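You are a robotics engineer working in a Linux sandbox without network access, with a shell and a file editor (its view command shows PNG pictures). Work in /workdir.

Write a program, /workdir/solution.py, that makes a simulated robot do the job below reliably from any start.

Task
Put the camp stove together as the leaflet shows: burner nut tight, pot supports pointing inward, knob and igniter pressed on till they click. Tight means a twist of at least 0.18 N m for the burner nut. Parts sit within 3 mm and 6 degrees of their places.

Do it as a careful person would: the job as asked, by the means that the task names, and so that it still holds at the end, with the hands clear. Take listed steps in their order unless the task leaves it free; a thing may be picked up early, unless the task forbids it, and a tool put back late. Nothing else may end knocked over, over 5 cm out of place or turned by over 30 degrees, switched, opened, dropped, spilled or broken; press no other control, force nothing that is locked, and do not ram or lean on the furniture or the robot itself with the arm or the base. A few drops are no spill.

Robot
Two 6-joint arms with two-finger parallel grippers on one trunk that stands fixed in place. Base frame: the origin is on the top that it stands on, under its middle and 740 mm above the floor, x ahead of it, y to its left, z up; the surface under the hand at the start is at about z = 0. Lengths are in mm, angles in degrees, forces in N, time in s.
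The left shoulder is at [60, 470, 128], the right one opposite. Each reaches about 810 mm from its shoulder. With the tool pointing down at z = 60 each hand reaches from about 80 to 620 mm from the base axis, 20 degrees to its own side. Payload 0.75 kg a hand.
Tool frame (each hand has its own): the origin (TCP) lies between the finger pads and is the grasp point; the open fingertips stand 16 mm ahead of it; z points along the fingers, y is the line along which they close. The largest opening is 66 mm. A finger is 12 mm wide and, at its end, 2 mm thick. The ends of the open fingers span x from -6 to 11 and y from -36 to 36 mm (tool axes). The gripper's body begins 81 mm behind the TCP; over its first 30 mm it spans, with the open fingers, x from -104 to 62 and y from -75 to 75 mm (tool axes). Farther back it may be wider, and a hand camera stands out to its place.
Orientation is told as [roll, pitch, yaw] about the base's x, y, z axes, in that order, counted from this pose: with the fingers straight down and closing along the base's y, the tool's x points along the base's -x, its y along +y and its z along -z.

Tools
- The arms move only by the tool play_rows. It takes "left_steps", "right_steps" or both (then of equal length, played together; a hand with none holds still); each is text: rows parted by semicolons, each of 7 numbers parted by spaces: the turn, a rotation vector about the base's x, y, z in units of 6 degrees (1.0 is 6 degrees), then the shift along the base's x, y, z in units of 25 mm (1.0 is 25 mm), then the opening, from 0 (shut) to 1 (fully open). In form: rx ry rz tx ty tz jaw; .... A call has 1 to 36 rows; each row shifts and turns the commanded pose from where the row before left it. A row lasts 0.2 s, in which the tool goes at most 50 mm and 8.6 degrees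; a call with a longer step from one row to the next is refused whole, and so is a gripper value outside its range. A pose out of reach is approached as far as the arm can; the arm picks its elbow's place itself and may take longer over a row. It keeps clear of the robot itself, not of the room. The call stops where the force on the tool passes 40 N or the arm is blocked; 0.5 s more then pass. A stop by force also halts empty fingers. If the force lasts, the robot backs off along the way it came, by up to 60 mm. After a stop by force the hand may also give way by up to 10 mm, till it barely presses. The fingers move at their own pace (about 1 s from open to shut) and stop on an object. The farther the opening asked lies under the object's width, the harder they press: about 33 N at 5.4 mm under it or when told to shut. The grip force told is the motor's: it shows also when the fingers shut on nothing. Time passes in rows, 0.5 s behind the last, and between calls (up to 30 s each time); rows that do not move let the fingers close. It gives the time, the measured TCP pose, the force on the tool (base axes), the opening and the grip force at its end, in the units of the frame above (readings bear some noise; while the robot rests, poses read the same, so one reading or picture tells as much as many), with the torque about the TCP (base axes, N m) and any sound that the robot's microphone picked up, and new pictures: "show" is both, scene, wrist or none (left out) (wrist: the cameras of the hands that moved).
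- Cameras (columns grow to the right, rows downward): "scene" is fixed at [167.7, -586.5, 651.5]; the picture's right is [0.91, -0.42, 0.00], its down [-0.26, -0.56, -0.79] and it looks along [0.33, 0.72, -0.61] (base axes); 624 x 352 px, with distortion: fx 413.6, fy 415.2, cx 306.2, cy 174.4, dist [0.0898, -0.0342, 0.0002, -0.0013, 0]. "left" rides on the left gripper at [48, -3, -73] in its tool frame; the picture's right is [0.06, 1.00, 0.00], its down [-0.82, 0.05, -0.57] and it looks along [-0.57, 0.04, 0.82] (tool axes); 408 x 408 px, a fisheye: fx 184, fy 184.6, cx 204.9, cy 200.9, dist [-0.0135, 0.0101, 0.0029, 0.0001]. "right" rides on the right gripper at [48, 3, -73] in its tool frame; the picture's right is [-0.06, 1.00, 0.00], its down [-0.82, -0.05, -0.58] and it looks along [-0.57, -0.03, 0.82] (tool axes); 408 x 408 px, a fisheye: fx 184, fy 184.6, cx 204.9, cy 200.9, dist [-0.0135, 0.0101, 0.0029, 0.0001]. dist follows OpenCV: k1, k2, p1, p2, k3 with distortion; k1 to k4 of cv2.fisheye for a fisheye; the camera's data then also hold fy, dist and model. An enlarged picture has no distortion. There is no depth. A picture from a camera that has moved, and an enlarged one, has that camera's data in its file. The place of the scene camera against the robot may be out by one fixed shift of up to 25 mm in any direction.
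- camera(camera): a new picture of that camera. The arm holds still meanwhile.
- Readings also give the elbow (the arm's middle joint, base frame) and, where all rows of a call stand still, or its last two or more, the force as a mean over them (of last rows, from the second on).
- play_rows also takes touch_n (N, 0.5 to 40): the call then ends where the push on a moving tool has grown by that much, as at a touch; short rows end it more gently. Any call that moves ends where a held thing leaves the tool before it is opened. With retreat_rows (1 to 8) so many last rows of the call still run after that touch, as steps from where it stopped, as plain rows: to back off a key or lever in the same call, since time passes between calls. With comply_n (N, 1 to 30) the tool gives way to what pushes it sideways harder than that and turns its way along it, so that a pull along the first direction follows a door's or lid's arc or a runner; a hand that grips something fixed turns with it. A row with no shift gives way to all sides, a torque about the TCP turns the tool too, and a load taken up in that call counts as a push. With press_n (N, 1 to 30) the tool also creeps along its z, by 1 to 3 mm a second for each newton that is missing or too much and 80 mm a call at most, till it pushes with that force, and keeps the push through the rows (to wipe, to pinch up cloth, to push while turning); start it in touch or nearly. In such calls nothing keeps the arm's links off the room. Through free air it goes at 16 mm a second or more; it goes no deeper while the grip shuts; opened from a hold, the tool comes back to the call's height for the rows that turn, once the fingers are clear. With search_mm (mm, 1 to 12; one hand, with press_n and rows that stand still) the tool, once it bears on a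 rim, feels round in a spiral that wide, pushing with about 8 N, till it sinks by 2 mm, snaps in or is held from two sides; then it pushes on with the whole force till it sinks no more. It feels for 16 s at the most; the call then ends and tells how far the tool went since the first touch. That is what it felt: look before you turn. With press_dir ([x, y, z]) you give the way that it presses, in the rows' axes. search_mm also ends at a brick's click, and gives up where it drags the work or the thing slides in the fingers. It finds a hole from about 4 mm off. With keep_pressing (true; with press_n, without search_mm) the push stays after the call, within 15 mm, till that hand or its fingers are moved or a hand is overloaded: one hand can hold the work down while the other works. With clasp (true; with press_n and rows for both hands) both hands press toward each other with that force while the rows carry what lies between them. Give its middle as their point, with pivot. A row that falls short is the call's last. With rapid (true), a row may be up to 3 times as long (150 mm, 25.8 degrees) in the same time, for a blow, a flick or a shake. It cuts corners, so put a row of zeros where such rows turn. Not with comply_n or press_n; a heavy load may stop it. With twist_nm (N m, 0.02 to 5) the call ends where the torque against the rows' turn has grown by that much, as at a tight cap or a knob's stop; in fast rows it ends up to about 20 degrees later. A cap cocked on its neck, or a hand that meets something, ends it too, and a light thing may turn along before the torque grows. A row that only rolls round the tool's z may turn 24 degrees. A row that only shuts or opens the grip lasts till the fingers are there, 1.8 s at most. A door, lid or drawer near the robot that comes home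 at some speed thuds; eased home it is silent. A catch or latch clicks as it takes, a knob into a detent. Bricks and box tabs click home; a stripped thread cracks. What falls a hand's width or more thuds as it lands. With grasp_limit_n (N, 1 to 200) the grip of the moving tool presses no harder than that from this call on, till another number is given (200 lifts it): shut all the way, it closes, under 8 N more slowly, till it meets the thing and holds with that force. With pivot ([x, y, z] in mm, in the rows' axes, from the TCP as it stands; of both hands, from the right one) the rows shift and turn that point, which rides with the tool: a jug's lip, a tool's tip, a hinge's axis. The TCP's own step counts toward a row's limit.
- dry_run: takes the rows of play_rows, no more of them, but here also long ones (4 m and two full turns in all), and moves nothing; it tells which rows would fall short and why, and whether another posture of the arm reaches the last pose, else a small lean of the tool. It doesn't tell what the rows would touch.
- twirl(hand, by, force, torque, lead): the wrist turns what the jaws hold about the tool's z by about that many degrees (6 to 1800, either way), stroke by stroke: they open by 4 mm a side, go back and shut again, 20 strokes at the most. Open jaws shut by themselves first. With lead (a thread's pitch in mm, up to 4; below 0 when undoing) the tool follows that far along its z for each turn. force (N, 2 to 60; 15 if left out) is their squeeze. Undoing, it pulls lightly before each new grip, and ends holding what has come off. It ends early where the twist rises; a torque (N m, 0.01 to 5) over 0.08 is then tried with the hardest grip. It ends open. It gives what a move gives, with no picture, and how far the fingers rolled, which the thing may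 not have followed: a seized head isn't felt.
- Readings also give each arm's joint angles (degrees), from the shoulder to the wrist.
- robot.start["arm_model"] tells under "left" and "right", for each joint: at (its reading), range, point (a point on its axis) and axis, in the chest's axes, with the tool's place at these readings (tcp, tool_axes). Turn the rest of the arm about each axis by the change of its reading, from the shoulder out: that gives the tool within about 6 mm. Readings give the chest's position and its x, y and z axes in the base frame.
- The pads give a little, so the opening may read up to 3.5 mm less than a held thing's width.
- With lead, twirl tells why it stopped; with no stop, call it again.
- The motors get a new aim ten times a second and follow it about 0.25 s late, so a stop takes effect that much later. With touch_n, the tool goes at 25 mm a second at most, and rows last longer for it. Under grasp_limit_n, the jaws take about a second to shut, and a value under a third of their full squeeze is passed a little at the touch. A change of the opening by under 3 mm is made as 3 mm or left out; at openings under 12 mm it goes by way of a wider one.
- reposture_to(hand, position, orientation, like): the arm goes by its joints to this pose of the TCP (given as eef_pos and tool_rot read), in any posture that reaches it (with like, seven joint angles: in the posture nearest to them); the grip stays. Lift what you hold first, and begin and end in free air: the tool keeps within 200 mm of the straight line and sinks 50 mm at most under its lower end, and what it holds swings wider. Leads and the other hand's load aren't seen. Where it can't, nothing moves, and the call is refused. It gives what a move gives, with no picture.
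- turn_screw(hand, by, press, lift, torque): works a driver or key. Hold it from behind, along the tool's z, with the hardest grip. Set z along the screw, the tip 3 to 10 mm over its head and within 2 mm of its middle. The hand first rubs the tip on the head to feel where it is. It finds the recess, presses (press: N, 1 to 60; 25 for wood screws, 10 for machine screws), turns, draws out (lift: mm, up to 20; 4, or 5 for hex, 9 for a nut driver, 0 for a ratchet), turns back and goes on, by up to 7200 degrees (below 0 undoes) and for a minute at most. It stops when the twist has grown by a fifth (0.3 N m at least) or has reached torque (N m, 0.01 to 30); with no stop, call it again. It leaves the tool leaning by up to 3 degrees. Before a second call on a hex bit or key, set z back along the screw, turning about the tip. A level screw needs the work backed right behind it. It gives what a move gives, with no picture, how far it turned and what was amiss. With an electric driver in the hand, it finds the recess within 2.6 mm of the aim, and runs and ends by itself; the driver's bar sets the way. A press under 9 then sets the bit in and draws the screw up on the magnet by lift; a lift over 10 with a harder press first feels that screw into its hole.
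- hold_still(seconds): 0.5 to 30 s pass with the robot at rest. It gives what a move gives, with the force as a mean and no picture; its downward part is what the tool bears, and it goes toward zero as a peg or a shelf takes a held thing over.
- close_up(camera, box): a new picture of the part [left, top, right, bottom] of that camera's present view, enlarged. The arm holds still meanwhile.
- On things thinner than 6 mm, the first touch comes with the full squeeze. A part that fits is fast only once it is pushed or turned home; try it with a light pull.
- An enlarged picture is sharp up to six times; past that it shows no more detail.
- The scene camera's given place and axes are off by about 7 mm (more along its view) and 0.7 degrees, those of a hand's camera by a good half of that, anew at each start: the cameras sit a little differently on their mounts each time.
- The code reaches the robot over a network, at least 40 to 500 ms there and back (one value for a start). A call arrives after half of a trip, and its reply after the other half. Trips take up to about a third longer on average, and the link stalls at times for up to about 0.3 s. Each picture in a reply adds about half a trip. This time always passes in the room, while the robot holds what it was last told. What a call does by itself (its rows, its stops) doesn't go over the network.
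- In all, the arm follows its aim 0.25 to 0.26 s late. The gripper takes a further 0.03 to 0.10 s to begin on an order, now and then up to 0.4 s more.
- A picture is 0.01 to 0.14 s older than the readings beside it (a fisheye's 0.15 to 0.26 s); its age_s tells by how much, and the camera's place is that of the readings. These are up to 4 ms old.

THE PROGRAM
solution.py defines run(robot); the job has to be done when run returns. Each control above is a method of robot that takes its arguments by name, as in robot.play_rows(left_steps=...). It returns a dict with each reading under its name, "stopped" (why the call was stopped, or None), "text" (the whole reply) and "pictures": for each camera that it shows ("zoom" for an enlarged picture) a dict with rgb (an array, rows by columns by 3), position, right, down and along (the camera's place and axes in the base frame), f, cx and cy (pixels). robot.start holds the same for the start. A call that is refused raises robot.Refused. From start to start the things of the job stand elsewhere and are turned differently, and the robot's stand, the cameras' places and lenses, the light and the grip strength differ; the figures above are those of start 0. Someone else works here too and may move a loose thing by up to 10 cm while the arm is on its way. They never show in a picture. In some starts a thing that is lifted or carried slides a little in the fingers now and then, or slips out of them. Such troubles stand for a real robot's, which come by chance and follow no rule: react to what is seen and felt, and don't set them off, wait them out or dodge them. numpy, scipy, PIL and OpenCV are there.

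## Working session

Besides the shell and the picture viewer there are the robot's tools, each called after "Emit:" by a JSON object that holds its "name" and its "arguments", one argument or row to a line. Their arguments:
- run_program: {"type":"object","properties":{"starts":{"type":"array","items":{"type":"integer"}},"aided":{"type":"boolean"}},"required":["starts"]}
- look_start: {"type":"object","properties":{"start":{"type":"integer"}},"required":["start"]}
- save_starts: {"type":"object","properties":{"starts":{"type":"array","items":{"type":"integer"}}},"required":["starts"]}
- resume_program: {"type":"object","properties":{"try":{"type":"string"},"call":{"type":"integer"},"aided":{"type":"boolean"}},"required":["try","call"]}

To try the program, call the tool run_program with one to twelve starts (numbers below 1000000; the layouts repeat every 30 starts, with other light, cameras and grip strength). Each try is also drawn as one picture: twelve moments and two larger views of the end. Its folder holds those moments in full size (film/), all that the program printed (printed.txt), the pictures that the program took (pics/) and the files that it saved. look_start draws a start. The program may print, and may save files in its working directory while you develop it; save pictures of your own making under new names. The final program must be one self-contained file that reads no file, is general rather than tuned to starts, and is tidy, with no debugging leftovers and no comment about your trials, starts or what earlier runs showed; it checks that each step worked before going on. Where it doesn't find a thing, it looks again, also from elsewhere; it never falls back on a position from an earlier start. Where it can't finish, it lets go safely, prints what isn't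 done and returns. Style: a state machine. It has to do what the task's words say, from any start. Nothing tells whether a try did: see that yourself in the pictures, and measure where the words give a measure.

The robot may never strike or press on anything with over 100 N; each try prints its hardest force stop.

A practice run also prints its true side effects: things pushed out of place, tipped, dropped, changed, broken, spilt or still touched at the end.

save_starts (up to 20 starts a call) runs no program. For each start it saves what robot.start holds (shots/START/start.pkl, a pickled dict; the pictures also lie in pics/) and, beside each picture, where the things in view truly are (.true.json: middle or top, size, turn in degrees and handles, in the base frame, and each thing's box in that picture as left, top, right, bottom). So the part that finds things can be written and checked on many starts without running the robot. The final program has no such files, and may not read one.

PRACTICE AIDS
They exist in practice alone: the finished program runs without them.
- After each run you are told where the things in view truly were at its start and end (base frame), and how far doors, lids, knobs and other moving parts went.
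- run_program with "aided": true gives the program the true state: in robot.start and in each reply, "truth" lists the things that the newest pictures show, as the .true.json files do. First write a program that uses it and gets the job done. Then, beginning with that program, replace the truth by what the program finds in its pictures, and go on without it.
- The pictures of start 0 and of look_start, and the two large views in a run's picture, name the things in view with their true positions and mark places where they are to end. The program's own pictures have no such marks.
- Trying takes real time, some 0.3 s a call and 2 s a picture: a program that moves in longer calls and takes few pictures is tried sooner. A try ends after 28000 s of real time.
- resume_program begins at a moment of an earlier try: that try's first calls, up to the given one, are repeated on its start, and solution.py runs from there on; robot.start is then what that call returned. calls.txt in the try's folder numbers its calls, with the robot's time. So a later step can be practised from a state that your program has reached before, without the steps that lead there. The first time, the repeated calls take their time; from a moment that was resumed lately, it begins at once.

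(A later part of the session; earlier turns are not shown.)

Emit:
{"name": "run_program", "arguments": {
  "starts": [11,6],
  "aided": true
}}

```text
start 11: the program ran to its end; ended at 188 s after 124 calls; force stops 0; side effects: none; picture: runs/006_start11/film.png
truly, at the start (base frame, mm): camp stove base middle [307.0, 0.0, 43.0], turned -90.0 degrees; brass air collar middle [236.0, 179.0, 9.0], turned -125.0 degrees; wind guard middle [462.0, 295.0, 7.0], turned 63.0 degrees; copper burner head middle [261.0, 292.0, 12.0], turned 34.0 degrees; flame disc middle [346.0, 172.0, 5.0], turned 48.0 degrees; pot support middle [263.0, -220.0, 43.0], turned 72.0 degrees; pot support middle [242.0, -284.0, 43.0], turned -108.0 degrees; pot support middle [325.0, -240.0, 43.0], turned 72.0 degrees; pot support middle [304.0, -304.0, 43.0], turned -108.0 degrees; burner nut middle [410.0, 120.0, 6.0], turned -40.0 degrees; red gas knob middle [453.0, 51.0, 10.0], turned 102.0 degrees; push igniter middle [290.0, -129.0, 10.0], turned 138.0 degrees; slotted wooden block middle [314.0, -272.0, 10.0], turned -108.0 degrees; leaflet middle [591.0, -16.0, 133.0], turned -91.0 degrees
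truly, at the end (base frame, mm): camp stove base middle [307.0, 0.0, 43.0], turned -90.0 degrees; brass air collar middle [236.0, 179.0, 9.0], turned -125.0 degrees; wind guard middle [462.0, 295.0, 7.0], turned 63.0 degrees; copper burner head middle [261.0, 292.0, 12.0], turned 34.0 degrees; flame disc middle [346.0, 172.0, 5.0], turned 48.0 degrees; pot support middle [255.0, -223.0, 42.0], turned 74.0 degrees; pot support middle [240.0, -286.0, 43.0], turned -107.0 degrees; pot support middle [322.0, -239.0, 43.0], turned 73.0 degrees; pot support middle [302.0, -304.0, 43.0], turned -107.0 degrees; burner nut middle [410.0, 120.0, 6.0], turned -40.0 degrees; red gas knob middle [453.0, 51.0, 10.0], turned 102.0 degrees; push igniter middle [290.0, -129.0, 10.0], turned 138.0 degrees; slotted wooden block middle [312.0, -272.0, 10.0], turned -106.0 degrees; leaflet middle [591.0, -16.0, 133.0], turned -91.0 degrees
8   2.29] [236.0, 179.0, 9.0] -125.0
[29 56s] brass air collar 0.86 84 [244.97 182.43   2.16] [236.0, 179.0, 9.0] -125.0
[34 64s]   settle [ 0.2  2.1 -5.3] [-0.1 -0.5  2.6] [-0.8 -0.2 -1.8] [ 0.1 -0.1  1.2] [ 0.1  0.5 -0.9]
[39 70s]   settle [ 0.5 -0.2  1. ] [-0.7 -0.4 -1.5] [-0.1  0.   0.5] [-0.5  0.7  0.1] [ 0.2 -0.5  0.1]
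[44 77s]   settle [ 0.5  1.  -1.7] [-0.5 -0.7  0.6] [-0.2 -0.   0.4] [ 0.7 -0.2 -0. ] [ 0.3 -0.2  0.8]
[48 83s] wind guard 0.75 139 [473.15 293.96  -1.37] [462.0, 295.0, 7.0] 63.0
[50 85s] wind guard 0.81 150 [473.28 293.74  -1.37] [462.0, 295.0, 7.0] 63.0
[52 87s] wind guard 0.82 154 [473.67 293.72  -1.89] [462.0, 295.0, 7.0] 63.0
[57 95s]   settle [-0.8 -0.7 -3.4] [-0.5  0.2 -2.6] [0.6 0.6 0.4] [ 0.5 -0.4  1.1] [-0.2 -1.2  2.1]
[62 101s]   settle [-0.4  0.5 -1.5] [0.  0.  0.3] [-0.1 -0.5  0.6] [ 0.  -0.4  0.6] [0.7 0.9 0.3]
[67 108s]   settle [-0.7 -0.1 -1.2] [ 1.1 -1.   0.1] [0.3 0.1 0.2] [-1.4  0.8 -0. ] [0.4 0.4 0.7]
[71 114s] copper burner head 0.84 99 [269.96 292.8    6.34] [261.0, 292.0, 12.0] 34.0
[73 116s] copper burner head 0.86 102 [269.93 292.46   3.53] [261.0, 292.0, 12.0] 34.0
[75 118s] copper burner head 0.82 99 [267.48 294.67   2.8 ] [261.0, 292.0, 12.0] 34.0
[79 125s] flame disc 0.85 100 [355.09 172.65   6.17] [346.0, 172.0, 5.0] 48.0
[81 127s] flame disc 0.86 101 [354.96 172.54   4.25] [346.0, 172.0, 5.0] 48.0
[83 129s] flame disc 0.79 95 [353.   174.89   3.08] [346.0, 172.0, 5.0] 48.0
[88 137s]   settle [-0.6 -0.7 -3.9] [ 0.3  0.8 -0.1] [0.9 0.1 0.3] [-0.2 -1.  -0. ] [0.1 0.3 0.6]
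[93 143s]   settle [ 0.   0.  -0.7] [ 0.  -0.   0.9] [-0.1  0.3  0.1] [-0.4  0.3 -0. ] [-0.6 -0.   1.3]
[98 150s]   settle [-0.1 -0.2 -1.7] [ 0.2 -0.8  0.3] [-0.5  0.5 -0.6] [ 0.1  0.5 -0.2] [1.  0.3 1.8]
[102 155s] burner nut 0.86 80 [419.95 119.71   4.07] [410.0, 120.0, 6.0] -40.0
[104 157s] burner nut 0.86 80 [419.98 119.63   2.35] [410.0, 120.0, 6.0] -40.0
[106 159s] burner nut 0.80 75 [417.96 121.83   1.9 ] [410.0, 120.0, 6.0] -40.0
[110 167s] red gas knob 0.89 107 [464.87  48.92  -0.68] [453.0, 51.0, 10.0] 102.0
[112 169s] red gas knob 0.87 105 [464.74  48.99  -1.17] [453.0, 51.0, 10.0] 102.0
[114 172s] red gas knob 0.73 89 [463.75  50.36  -0.8 ] [453.0, 51.0, 10.0] 102.0
[119 181s] push igniter 0.09 12 [ 310.66 -135.85   10.86] [290.0, -129.0, 10.0] 138.0
[121 183s] push igniter 0.14 17 [ 296.56 -142.68   18.34] [290.0, -129.0, 10.0] 138.0
[123 186s] push igniter 0.20 26 [ 293.53 -154.16   24.95] [290.0, -129.0, 10.0] 138.0
cpu 8 s

start 6: the program ran to its end; ended at 0 s after 1 calls; force stops 0; side effects: none; picture: runs/006_start6/film.png
truly, at the start (base frame, mm): camp stove base middle [320.0, -22.0, 43.0], turned -89.0 degrees; brass air collar middle [83.0, 107.0, 9.0], turned 147.0 degrees; wind guard middle [325.0, 135.0, 7.0], turned 6.0 degrees; copper burner head middle [182.0, 195.0, 12.0], turned 1.0 degrees; flame disc middle [134.0, 10.0, 5.0], turned -2.0 degrees; pot support middle [266.0, -215.0, 43.0], turned 96.0 degrees; pot support middle [273.0, -282.0, 43.0], turned -84.0 degrees; pot support middle [330.0, -207.0, 43.0], turned 96.0 degrees; pot support middle [338.0, -275.0, 43.0], turned -84.0 degrees; burner nut middle [340.0, 273.0, 6.0], turned 68.0 degrees; red gas knob middle [410.0, 239.0, 10.0],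 turned -68.0 degrees; push igniter middle [359.0, -132.0, 10.0], turned -167.0 degrees; leaflet middle [583.0, 125.0, 133.0], turned -85.0 degrees; slotted wooden block middle [334.0, -241.0, 10.0], turned -84.0 degrees
truly, at the end (base frame, mm): camp stove base middle [320.0, -22.0, 43.0], turned -89.0 degrees; brass air collar middle [83.0, 107.0, 9.0], turned 147.0 degrees; wind guard middle [325.0, 135.0, 7.0], turned 6.0 degrees; copper burner head middle [182.0, 195.0, 12.0], turned 1.0 degrees; flame disc middle [134.0, 10.0, 5.0], turned -2.0 degrees; pot support middle [266.0, -215.0, 43.0], turned 96.0 degrees; pot support middle [273.0, -282.0, 43.0], turned -84.0 degrees; pot support middle [330.0, -207.0, 43.0], turned 96.0 degrees; pot support middle [338.0, -275.0, 43.0], turned -84.0 degrees; burner nut middle [340.0, 273.0, 6.0], turned 68.0 degrees; red gas knob middle [410.0, 239.0, 10.0], turned -68.0 degrees; push igniter middle [359.0, -132.0, 10.0], turned -167.0 degrees; leaflet middle [583.0, 125.0, 133.0], turned -85.0 degrees; slotted wooden block middle [334.0, -241.0, 10.0], turned -84.0 degrees
Traceback (most recent call last):
  File "solution.py", line 457, in call
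    reply = getattr(self.robot, control)(**arguments)
  File "solution.py", line 728, in f
    try: r = getattr(s._r, name)(**k)
             ~~~~~~~~~~~~~~~~~~~^^^^^
Refused: 1.0015 is not a number from 0 to 1

The above exception was the direct cause of the following exception:

Traceback (most recent call last):
  File "solution.py", line 761, in run
    try: _run(rec)
         ~~~~^^^^^
  File "solution.py", line 688, in run
    link,arms,cal,stove=setup(robot)
                        ~~~~~^^^^^^^
  File "solution.py", line 676, in setup
    go(a,park(a)); say('fingers',a.find_fingers(),to_vector(a.mount@inverse(a.told_mount)),origin(a.mount)-origin(a.told_mount))
    ~~^^^^^^^^^^^
  File "solution.py", line 669, in go
    def go(a,pose,rest=3): a.follow(a.swing(a.pose,pose),rest=rest)
                           ~~~~~~~~^^^^^^^^^^^^^^^^^^^^^^^^^^^^^^^^
  File "solution.py", line 549, in follow
    reply = self.command(aims + aims[-1:] * rest, **options)
  File "solution.py", line 533, in command
    reply = self.link.call("play_rows", **{self.side + "_steps": ";".join(rows[first:first + 36])}, **options)
  File "solution.py", line 459, in call
    raise Trouble(f"{control} was refused: {refusal}") from refusal
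<run_path>.Trouble: play_rows was refused: 1.0015 is not a number from 0 to 1

cpu 0 s
```

```bash
cd /workdir; cat $(ls -d runs/*_start11 | tail -1)/printed.txt
```

```text
[2 3s] fingers True [ 0.21  0.01 -0.41  1.47  0.86  2.71] [1.44 0.78 2.69]
[4 7s] fingers True [0.01 0.08 0.04 4.37 1.7  1.98] [4.27 1.75 1.91]
[6 11s] left share 0.92 240 res 0.2 [-0.    0.62 -0.67  0.71 -3.28  0.01 -0.01 -0.05  0.    0.   -0.    0.01] [346.52   0.37 -88.09]
[8 15s] left share 0.82 199 res 0.5 [ 0.    0.24 -0.03  0.77 -3.54  1.48  0.09 -0.04  0.03 -0.    0.   -0.  ] [345.85   1.14 -89.58]
[10 18s] left share 0.88 232 res 0.7 [-0.    0.25 -0.04  0.71 -3.48  1.61  0.07 -0.07  0.03 -0.05 -0.03 -0.01] [345.18   1.   -89.71]
[12 23s] left share 0.88 207 res 0.8 [ 0.    0.24 -0.04  0.7  -3.46  1.72  0.07 -0.07  0.03 -0.1  -0.05  0.01] [345.21   0.86 -89.81]
[15 32s] right share 0.91 239 res 0.2 [-0.4   0.31 -0.53  0.9  -2.88 -0.77 -0.03 -0.05 -0.01  0.   -0.    0.01] [341.89  -1.07 -90.23]
[17 36s] right share 0.80 189 res 0.9 [-0.3   0.06 -0.09  0.81 -3.06 -0.68 -0.13 -0.01 -0.01 -0.01  0.   -0.01] [341.24  -1.64 -90.26]
[19 40s] right share 0.84 187 res 0.6 [-0.3  -0.01  0.02  0.82 -3.26 -0.66 -0.08  0.12 -0.01  0.01 -0.   -0.  ] [341.4   -1.45 -90.27]
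[21 45s] right share 0.87 229 res 0.7 [-0.36  0.01  0.    0.9  -3.28 -0.74 -0.05  0.18 -0.01 -0.03 -0.01  0.  ] [341.56  -1.33 -90.25]
[25 52s] brass air collar 0.82 79 [246.55 179.86   4.15] [236.0, 179.0, 9.0] -125.0
[27 54s] brass air collar 0.84 82 [246.46 179.58   2.29] [236.0, 179.0, 9.0] -125.0
[29 56s] brass air collar 0.86 84 [244.97 182.43   2.16] [236.0, 179.0, 9.0] -125.0
[34 64s]   settle [ 0.2  2.1 -5.3] [-0.1 -0.5  2.6] [-0.8 -0.2 -1.8] [ 0.1 -0.1  1.2] [ 0.1  0.5 -0.9]
[39 70s]   settle [ 0.5 -0.2  1. ] [-0.7 -0.4 -1.5] [-0.1  0.   0.5] [-0.5  0.7  0.1] [ 0.2 -0.5  0.1]
[44 77s]   settle [ 0.5  1.  -1.7] [-0.5 -0.7  0.6] [-0.2 -0.   0.4] [ 0.7 -0.2 -0. ] [ 0.3 -0.2  0.8]
[48 83s] wind guard 0.75 139 [473.15 293.96  -1.37] [462.0, 295.0, 7.0] 63.0
[50 85s] wind guard 0.81 150 [473.28 293.74  -1.37] [462.0, 295.0, 7.0] 63.0
[52 87s] wind guard 0.82 154 [473.67 293.72  -1.89] [462.0, 295.0, 7.0] 63.0
[57 95s]   settle [-0.8 -0.7 -3.4] [-0.5  0.2 -2.6] [0.6 0.6 0.4] [ 0.5 -0.4  1.1] [-0.2 -1.2  2.1]
[62 101s]   settle [-0.4  0.5 -1.5] [0.  0.  0.3] [-0.1 -0.5  0.6] [ 0.  -0.4  0.6] [0.7 0.9 0.3]
[67 108s]   settle [-0.7 -0.1 -1.2] [ 1.1 -1.   0.1] [0.3 0.1 0.2] [-1.4  0.8 -0. ] [0.4 0.4 0.7]
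[71 114s] copper burner head 0.84 99 [269.96 292.8    6.34] [261.0, 292.0, 12.0] 34.0
[73 116s] copper burner head 0.86 102 [269.93 292.46   3.53] [261.0, 292.0, 12.0] 34.0
[75 118s] copper burner head 0.82 99 [267.48 294.67   2.8 ] [261.0, 292.0, 12.0] 34.0
[79 125s] flame disc 0.85 100 [355.09 172.65   6.17] [346.0, 172.0, 5.0] 48.0
[81 127s] flame disc 0.86 101 [354.96 172.54   4.25] [346.0, 172.0, 5.0] 48.0
[83 129s] flame disc 0.79 95 [353.   174.89   3.08] [346.0, 172.0, 5.0] 48.0
[88 137s]   settle [-0.6 -0.7 -3.9] [ 0.3  0.8 -0.1] [0.9 0.1 0.3] [-0.2 -1.  -0. ] [0.1 0.3 0.6]
[93 143s]   settle [ 0.   0.  -0.7] [ 0.  -0.   0.9] [-0.1  0.3  0.1] [-0.4  0.3 -0. ] [-0.6 -0.   1.3]
[98 150s]   settle [-0.1 -0.2 -1.7] [ 0.2 -0.8  0.3] [-0.5  0.5 -0.6] [ 0.1  0.5 -0.2] [1.  0.3 1.8]
[102 155s] burner nut 0.86 80 [419.95 119.71   4.07] [410.0, 120.0, 6.0] -40.0
[104 157s] burner nut 0.86 80 [419.98 119.63   2.35] [410.0, 120.0, 6.0] -40.0
[106 159s] burner nut 0.80 75 [417.96 121.83   1.9 ] [410.0, 120.0, 6.0] -40.0
[110 167s] red gas knob 0.89 107 [464.87  48.92  -0.68] [453.0, 51.0, 10.0] 102.0
[112 169s] red gas knob 0.87 105 [464.74  48.99  -1.17] [453.0, 51.0, 10.0] 102.0
[114 172s] red gas knob 0.73 89 [463.75  50.36  -0.8 ] [453.0, 51.0, 10.0] 102.0
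[119 181s] push igniter 0.09 12 [ 310.66 -135.85   10.86] [290.0, -129.0, 10.0] 138.0
[121 183s] push igniter 0.14 17 [ 296.56 -142.68   18.34] [290.0, -129.0, 10.0] 138.0
[123 186s] push igniter 0.20 26 [ 293.53 -154.16   24.95] [290.0, -129.0, 10.0] 138.0
cpu 8 s
```

```bash
cd /workdir && ls -la . src dev runs && cat build.py && cat src/10_geometry.py src/20_shapes.py
```

```text
.:
total 132
drwxr-xr-x  9 agent agent  4096 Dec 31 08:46 .
drwxr-xr-x 22 root  root   4096 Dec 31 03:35 ..
-rw-r--r--  1 agent agent  5904 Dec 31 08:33 an0.py
-rw-r--r--  1 agent agent  1866 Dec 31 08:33 an1.py
-rw-r--r--  1 agent agent   675 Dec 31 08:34 an2.py
-rw-r--r--  1 agent agent  1980 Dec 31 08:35 an3.py
-rw-r--r--  1 agent agent  2481 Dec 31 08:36 an4.py
-rw-r--r--  1 agent agent   906 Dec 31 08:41 an5.py
-rw-r--r--  1 agent agent   340 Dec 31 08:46 build.py
drwxr-xr-x  2 agent agent  4096 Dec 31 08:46 dev
-rw-r--r--  1 agent agent   859 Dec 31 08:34 kin0.py
-rw-r--r--  1 agent agent   578 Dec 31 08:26 lay.py
-rw-r--r--  1 agent agent  2659 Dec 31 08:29 lib0.py
-rw-r--r--  1 agent agent  3215 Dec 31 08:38 lib1.py
-rw-r--r--  1 agent agent   644 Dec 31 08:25 mont.py
drwxr-xr-x  2 agent agent  4096 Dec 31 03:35 pics
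-rw-r--r--  1 agent agent  1203 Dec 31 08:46 replay.py
drwxr-xr-x 11 agent agent  4096 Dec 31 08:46 runs
drwxr-xr-x 17 agent agent  4096 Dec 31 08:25 shots
-rw-r--r--  1 agent agent 36577 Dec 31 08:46 solution.py
drwxr-xr-x  2 agent agent  4096 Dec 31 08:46 src
drwxr-xr-x  3 agent agent  4096 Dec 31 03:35 start0
drwxr-xr-x  2 agent agent  4096 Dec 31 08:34 t

dev:
total 20
drwxr-xr-x 2 agent agent 4096 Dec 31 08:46 .
drwxr-xr-x 9 agent agent 4096 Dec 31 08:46 ..
-rw-r--r-- 1 agent agent 1603 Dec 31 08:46 e1.py
-rw-r--r-- 1 agent agent 1516 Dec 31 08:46 e2.py
-rw-r--r-- 1 agent agent 2997 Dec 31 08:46 hooks.py

runs:
total 44
drwxr-xr-x 11 agent agent 4096 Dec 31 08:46 .
drwxr-xr-x  9 agent agent 4096 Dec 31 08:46 ..
drwxr-xr-x  4 agent agent 4096 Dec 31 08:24 001_start0
drwxr-xr-x  4 agent agent 4096 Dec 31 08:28 003_start0
drwxr-xr-x  4 agent agent 4096 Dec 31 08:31 004_start11
drwxr-xr-x  4 agent agent 4096 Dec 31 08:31 004_start6
drwxr-xr-x  4 agent agent 4096 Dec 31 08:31 004_start9
drwxr-xr-x  4 agent agent 4096 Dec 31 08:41 005_start10
drwxr-xr-x  4 agent agent 4096 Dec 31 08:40 005_start11
drwxr-xr-x  4 agent agent 4096 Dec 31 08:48 006_start11
drwxr-xr-x  4 agent agent 4096 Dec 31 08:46 006_start6

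src:
total 44
drwxr-xr-x 2 agent agent  4096 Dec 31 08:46 .
drwxr-xr-x 9 agent agent  4096 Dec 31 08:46 ..
-rw-r--r-- 1 agent agent  3772 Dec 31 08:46 10_geometry.py
-rw-r--r-- 1 agent agent  6844 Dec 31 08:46 20_shapes.py
-rw-r--r-- 1 agent agent  9578 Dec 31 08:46 30_vision.py
-rw-r--r-- 1 agent agent 10267 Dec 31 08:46 40_arm.py
import sys,glob
# build.py final | build.py dev [extra files]
parts=[open(f).read() for f in sorted(glob.glob('src/*.py'))]
if sys.argv[1]=='dev': parts+=[open(f).read() for f in sys.argv[2:]]+[open('dev/hooks.py').read()]
open('solution.py','w').write(''.join(parts).rstrip()+'\n')
compile(open('solution.py').read(),'solution.py','exec')
"""Puts a camp stove together with two arms, guided by the hand cameras.

Lengths are in mm and angles in degrees. A pose is a 4 x 4 matrix in the robot's
base frame unless its name says otherwise.
"""
from dataclasses import dataclass

import cv2
import numpy as np
from scipy.ndimage import map_coordinates
from scipy.optimize import least_squares
from scipy.spatial.transform import Rotation


class Trouble(Exception):
    """A step did not work out."""


# ---------------------------------------------------------------- geometry

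def shift(x=0.0, y=0.0, z=0.0):
    pose = np.eye(4)
    pose[:3, 3] = x, y, z
    return pose


def about_y(angle):
    c, s = np.cos(np.radians(angle)), np.sin(np.radians(angle))
    return np.array([[c, 0, s, 0], [0, 1, 0, 0], [-s, 0, c, 0], [0, 0, 0, 1]])


def about_z(angle):
    c, s = np.cos(np.radians(angle)), np.sin(np.radians(angle))
    return np.array([[c, -s, 0, 0], [s, c, 0, 0], [0, 0, 1, 0], [0, 0, 0, 1]])


def from_vector(vector):
    """The pose of a rotation vector and a shift, given as six numbers."""
    pose = shift(*vector[3:])
    pose[:3, :3] = Rotation.from_rotvec(np.radians(vector[:3])).as_matrix()
    return pose


def to_vector(pose):
    return np.r_[np.degrees(Rotation.from_matrix(pose[:3, :3]).as_rotvec()), pose[:3, 3]]


def inverse(pose):
    result = np.eye(4)
    result[:3, :3] = pose[:3, :3].T
    result[:3, 3] = -pose[:3, :3].T @ pose[:3, 3]
    return result


def carry(pose, points):
    """Points of the pose's own frame, told in the frame that the pose is given in."""
    return np.asarray(points, float) @ pose[:3, :3].T + pose[:3, 3]


def origin(pose):
    return pose[:3, 3]


def length(vectors):
    return np.linalg.norm(vectors, axis=-1)


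def unit(vectors):
    return vectors / np.maximum(length(vectors), 1e-9)[..., None]


def bearing(vector):
    return np.degrees(np.arctan2(vector[1], vector[0]))


def wrap(angle):
    return (angle + 180) % 360 - 180


def lean(pose):
    """How far the pose's z axis is from upright."""
    return np.degrees(np.arccos(np.clip(pose[2, 2], -1, 1)))


def standing(x, y, yaw=0.0, z=0.0):
    return shift(x, y, z) @ about_z(yaw)


def pointing_down(yaw, tilt=0.0):
    """A tool whose camera looks toward yaw and whose fingers are raised that way by tilt."""
    return about_z(yaw) @ about_y(180 - tilt)


# -------------------------------------------------------------- kinematics

UPPER_ARM, ELBOW_SET, FOREARM, HAND = 300.0, 60.0, 300.0, 200.0
# Narrower than the joints' ranges: a stretched arm or a straight wrist moves badly.
JOINT_LOW = np.array([-170.0, -95.0, 33.0, -150.0, 12.0, -172.0])
JOINT_HIGH = np.array([170.0, 68.0, 160.0, 150.0, 121.0, 172.0])


def forward(shoulder, q):
    return (shift(*shoulder) @ about_z(q[0]) @ about_y(q[1]) @ shift(ELBOW_SET, 0, UPPER_ARM)
            @ about_y(q[2]) @ shift(z=FOREARM)
            @ about_z(q[3]) @ about_y(q[4]) @ about_z(q[5]) @ shift(z=HAND))


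def backward(shoulder, pose):
    """The joint angles of a tool pose, elbow up; the arm is straight if it is too far."""
    wrist = origin(pose) - HAND * pose[:3, 2] - shoulder
    upper, kink = np.hypot(UPPER_ARM, ELBOW_SET), np.arctan2(ELBOW_SET, UPPER_ARM)
    bend = np.arccos(np.clip((wrist @ wrist - upper ** 2 - FOREARM ** 2) / (2 * upper * FOREARM), -1, 1))
    rise = (np.arctan2(length(wrist[:2]), wrist[2])
            - np.arctan2(FOREARM * np.sin(bend), upper + FOREARM * np.cos(bend)))
    q = np.degrees([np.arctan2(wrist[1], wrist[0]), rise - kink, bend + kink])
    m = (about_z(q[0]) @ about_y(q[1] + q[2]))[:3, :3].T @ pose[:3, :3]
    return np.r_[q, np.degrees([np.arctan2(m[1, 2], m[0, 2]), np.arccos(np.clip(m[2, 2], -1, 1)),
                                np.arctan2(m[2, 1], -m[2, 0])])]


# ------------------------------------------------------------------ shapes

@dataclass(frozen=True)
class Turned:
    """A round part. Its frame has the origin at the middle of its foot and z along its axis."""
    name: str
    solids: tuple       # (radius, from z, to z) of each cylinder
    circles: tuple      # (radius, z) of each edge that shows in pictures
    seat: float = 0.0   # height of its foot once it is fitted
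    bite: float = 0.0   # how far the fingertips reach below its top

    @property
    def radius(self):
        return max(solid[0] for solid in self.solids)

    @property
    def height(self):
        return max(solid[2] for solid in self.solids)


COLLAR = Turned("air collar", ((11.5, 0, 18),), ((11.3, 18), (5.9, 18), (11.5, 0)), 21, 13)
GUARD = Turned("wind guard", ((29, 0, 13),), ((29, 13), (27.5, 13), (29, 0)), 39, 10)
HEAD = Turned("burner head", ((18, 0, 23),), ((17.8, 23), (5.9, 23), (18, 0)), 41, 10)
DISC = Turned("flame disc", ((22, 0, 9),), ((21.8, 9), (5.9, 9), (22, 0)), 64, 7.5)
NUT = Turned("burner nut", ((12.5, 0, 12),), ((12.2, 12), (5.3, 12), (12.5, 0)), 73, 10)
KNOB = Turned("gas knob", ((15, 0, 17),), ((13, 19), (15, 17), (15, 0)), 22, 13)
IGNITER = Turned("igniter", ((6, 0, 14), (10, 14, 28), (7, 28, 33)),
                 ((4.8, 0), (6, 1.2), (10, 14), (10, 28), (7, 32), (6, 33)), 6.5)

# The stove's frame has its origin under the burner post; the control tab points along -y.
STOVE_RADIUS, STOVE_TOP = 80.0, 21.0
TAB_SIDE, TAB_END, TAB_TOP = 52.0, 126.0, 20.5
POST_RADIUS, POST_TOP = 4.5, 85.0
STEM = np.array([28.0, -104.0, 34.0])
IGNITER_HOLE = np.array([-30.0, -104.0, TAB_TOP])
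SOCKETS = [about_z(45 + 90 * k) @ shift(60, 0, 39) for k in range(4)]

# The fingertips' end and middle in the tool frame, and the widest opening.
TIP_Z, TIP_X, OPENING = 16.0, 4.2, 66.0

# What an edge's inner side has more of than its outer side, as red, green, blue.
ANY, WHITER, GREENER, DARKER, YELLOWER = (0, 0, 0), (.4, .4, .8), (-1.2, 1.0, .2), (-.6, -.6, -.6), (.9, .4, 0)


def edge_line(start, end, count, inward=(0, 0, 0), contrast=ANY):
    """Edge samples, one to a row: place, direction, inner side and contrast."""
    start, end = np.array(start, float), np.array(end, float)
    along = 0.1 + 0.8 * (np.arange(count) + 0.5) / count
    return np.c_[start + along[:, None] * (end - start),
                 np.tile(np.r_[unit(end - start), inward, contrast], (count, 1))]


def edge_arc(centre, radius, count, contrast=ANY, first=0.0, last=360.0):
    angle = np.radians(np.linspace(first, last, count, endpoint=False))
    out = np.c_[np.cos(angle), np.sin(angle), 0 * angle]
    return np.c_[centre + radius * out, np.cross([0, 0, 1], out), -out, np.tile(contrast, (count, 1))]


def edge_rectangle(half_x, half_y, counts, contrast):
    edges = []
    for s in (1, -1):
        edges.append(edge_line((-half_x, s * half_y, 0), (half_x, s * half_y, 0), counts[0], (0, -s, 0), contrast))
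        edges.append(edge_line((s * half_x, -half_y, 0), (s * half_x, half_y, 0), counts[1], (-s, 0, 0), contrast))
    return np.vstack(edges)


def carry_edges(pose, edges):
    turn = pose[:3, :3].T
    return np.c_[carry(pose, edges[:, :3]), edges[:, 3:6] @ turn, edges[:, 6:9] @ turn, edges[:, 9:]]


def behind_cylinder(points, eye, radius, low, high):
    """Which points a cylinder round the z axis hides from the eye."""
    ray = eye - points
    rate = np.where(np.abs(ray[:, 2]) < 1e-6, 1e-6, ray[:, 2])
    enter, leave = np.sort([(low - points[:, 2]) / rate, (high - points[:, 2]) / rate], axis=0)
    enter, leave = np.maximum(enter, 0), np.minimum(leave, 1)
    nearest = -(points[:, :2] * ray[:, :2]).sum(1) / ((ray[:, :2] ** 2).sum(1) + 1e-9)
    nearest = np.clip(nearest, enter, leave)
    return (enter < leave) & (length(points[:, :2] + nearest[:, None] * ray[:, :2]) < radius)


def turned_edges(part, eye):
    """The edges of a round part that are seen from the eye, in the part's frame."""
    edges = [edge_arc((0, 0, z), radius, int(14 + 2 * radius)) for radius, z in part.circles]
    for radius, low, high in part.solids:
        spread = np.degrees(np.arccos(min(1.0, radius / max(length(eye[:2]), 1e-6))))
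        if spread > 30:
            for s in (1, -1):
                x, y, _ = carry(about_z(bearing(eye) + s * spread), (radius, 0, 0))
                edges.append(edge_line((x, y, low), (x, y, high), int(2 + (high - low) / 2.5)))
    edges = np.vstack(edges)
    for radius, low, high in part.solids:
        edges = edges[~behind_cylinder(edges[:, :3], eye, radius - 0.15, low + 0.15, high - 0.15)]
    return edges


def stove_edges(eye):
    """The edges of the bare stove that are seen from the eye, in the stove's frame."""
    rim = np.vstack([edge_arc((0, 0, 16.8), STOVE_RADIUS, 50, GREENER, -45, 225),
                     edge_line((-TAB_SIDE, -TAB_END, TAB_TOP), (TAB_SIDE, -TAB_END, TAB_TOP), 18, (0, 1, 0), GREENER)]
                    + [edge_line((s * TAB_SIDE, -66, TAB_TOP), (s * TAB_SIDE, -TAB_END, TAB_TOP), 12, (-s, 0, 0), GREENER)
                       for s in (1, -1)])
    wall_seen = (unit(eye - rim[:, :3]) * rim[:, 6:9]).sum(1) < 0
    rim[wall_seen, 9:] = -0.8 * np.array(DARKER)
    socket = np.vstack([edge_rectangle(12, 7, (7, 4), WHITER),
                        edge_rectangle(7.35, 2.8, (5, 2), -np.array(WHITER))])
    return np.vstack([rim, edge_arc(IGNITER_HOLE, 6.1, 14, DARKER), edge_arc(STEM, 2.05, 6, YELLOWER),
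                      edge_arc((0, 0, POST_TOP), 3.05, 8, YELLOWER)]
                     + [carry_edges(place, socket) for place in SOCKETS])


def finger_corners(width, side):
    """A finger's outline as its camera sees it, from its back over the tip to its far edge."""
    corners = np.array([(8.76, 10.8, -4), (4.97, 1.38, TIP_Z), (4.97, -0.07, TIP_Z),
                        (-4.96, -0.07, TIP_Z), (-12, 1.87, -4)])
    return (corners + (TIP_X, width / 2, 0)) * (1, side, 1)


def finger_edges(width):
    edges = []
    for side in (1, -1):
        back, outer, near, far, flank = finger_corners(width, side)
        edges += [edge_line(back, outer, 12, (0, 0, -1), DARKER), edge_line(outer, near, 2, (0, 0, -1), DARKER),
                  edge_line(near, far, 12, (0, side, 0), DARKER), edge_line(far, flank, 12, (0, side, 0), DARKER)]
    return np.vstack(edges)


def behind_fingers(points, eye, width, margin=0.012):
    """Which points, given in the tool frame, lie in line with a finger as seen from the eye."""
    rays = unit(points - eye)
    hidden = np.zeros(points.shape[:-1], bool)
    for side in (1, -1):
        corners = finger_corners(width, side) - eye
        normals = unit(np.cross(corners[:-1], corners[1:]))
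        normals *= np.sign(normals @ (corners[0] + corners[-1]))[:, None]
        hidden |= (rays @ normals.T > -margin).all(-1)
    return hidden
```

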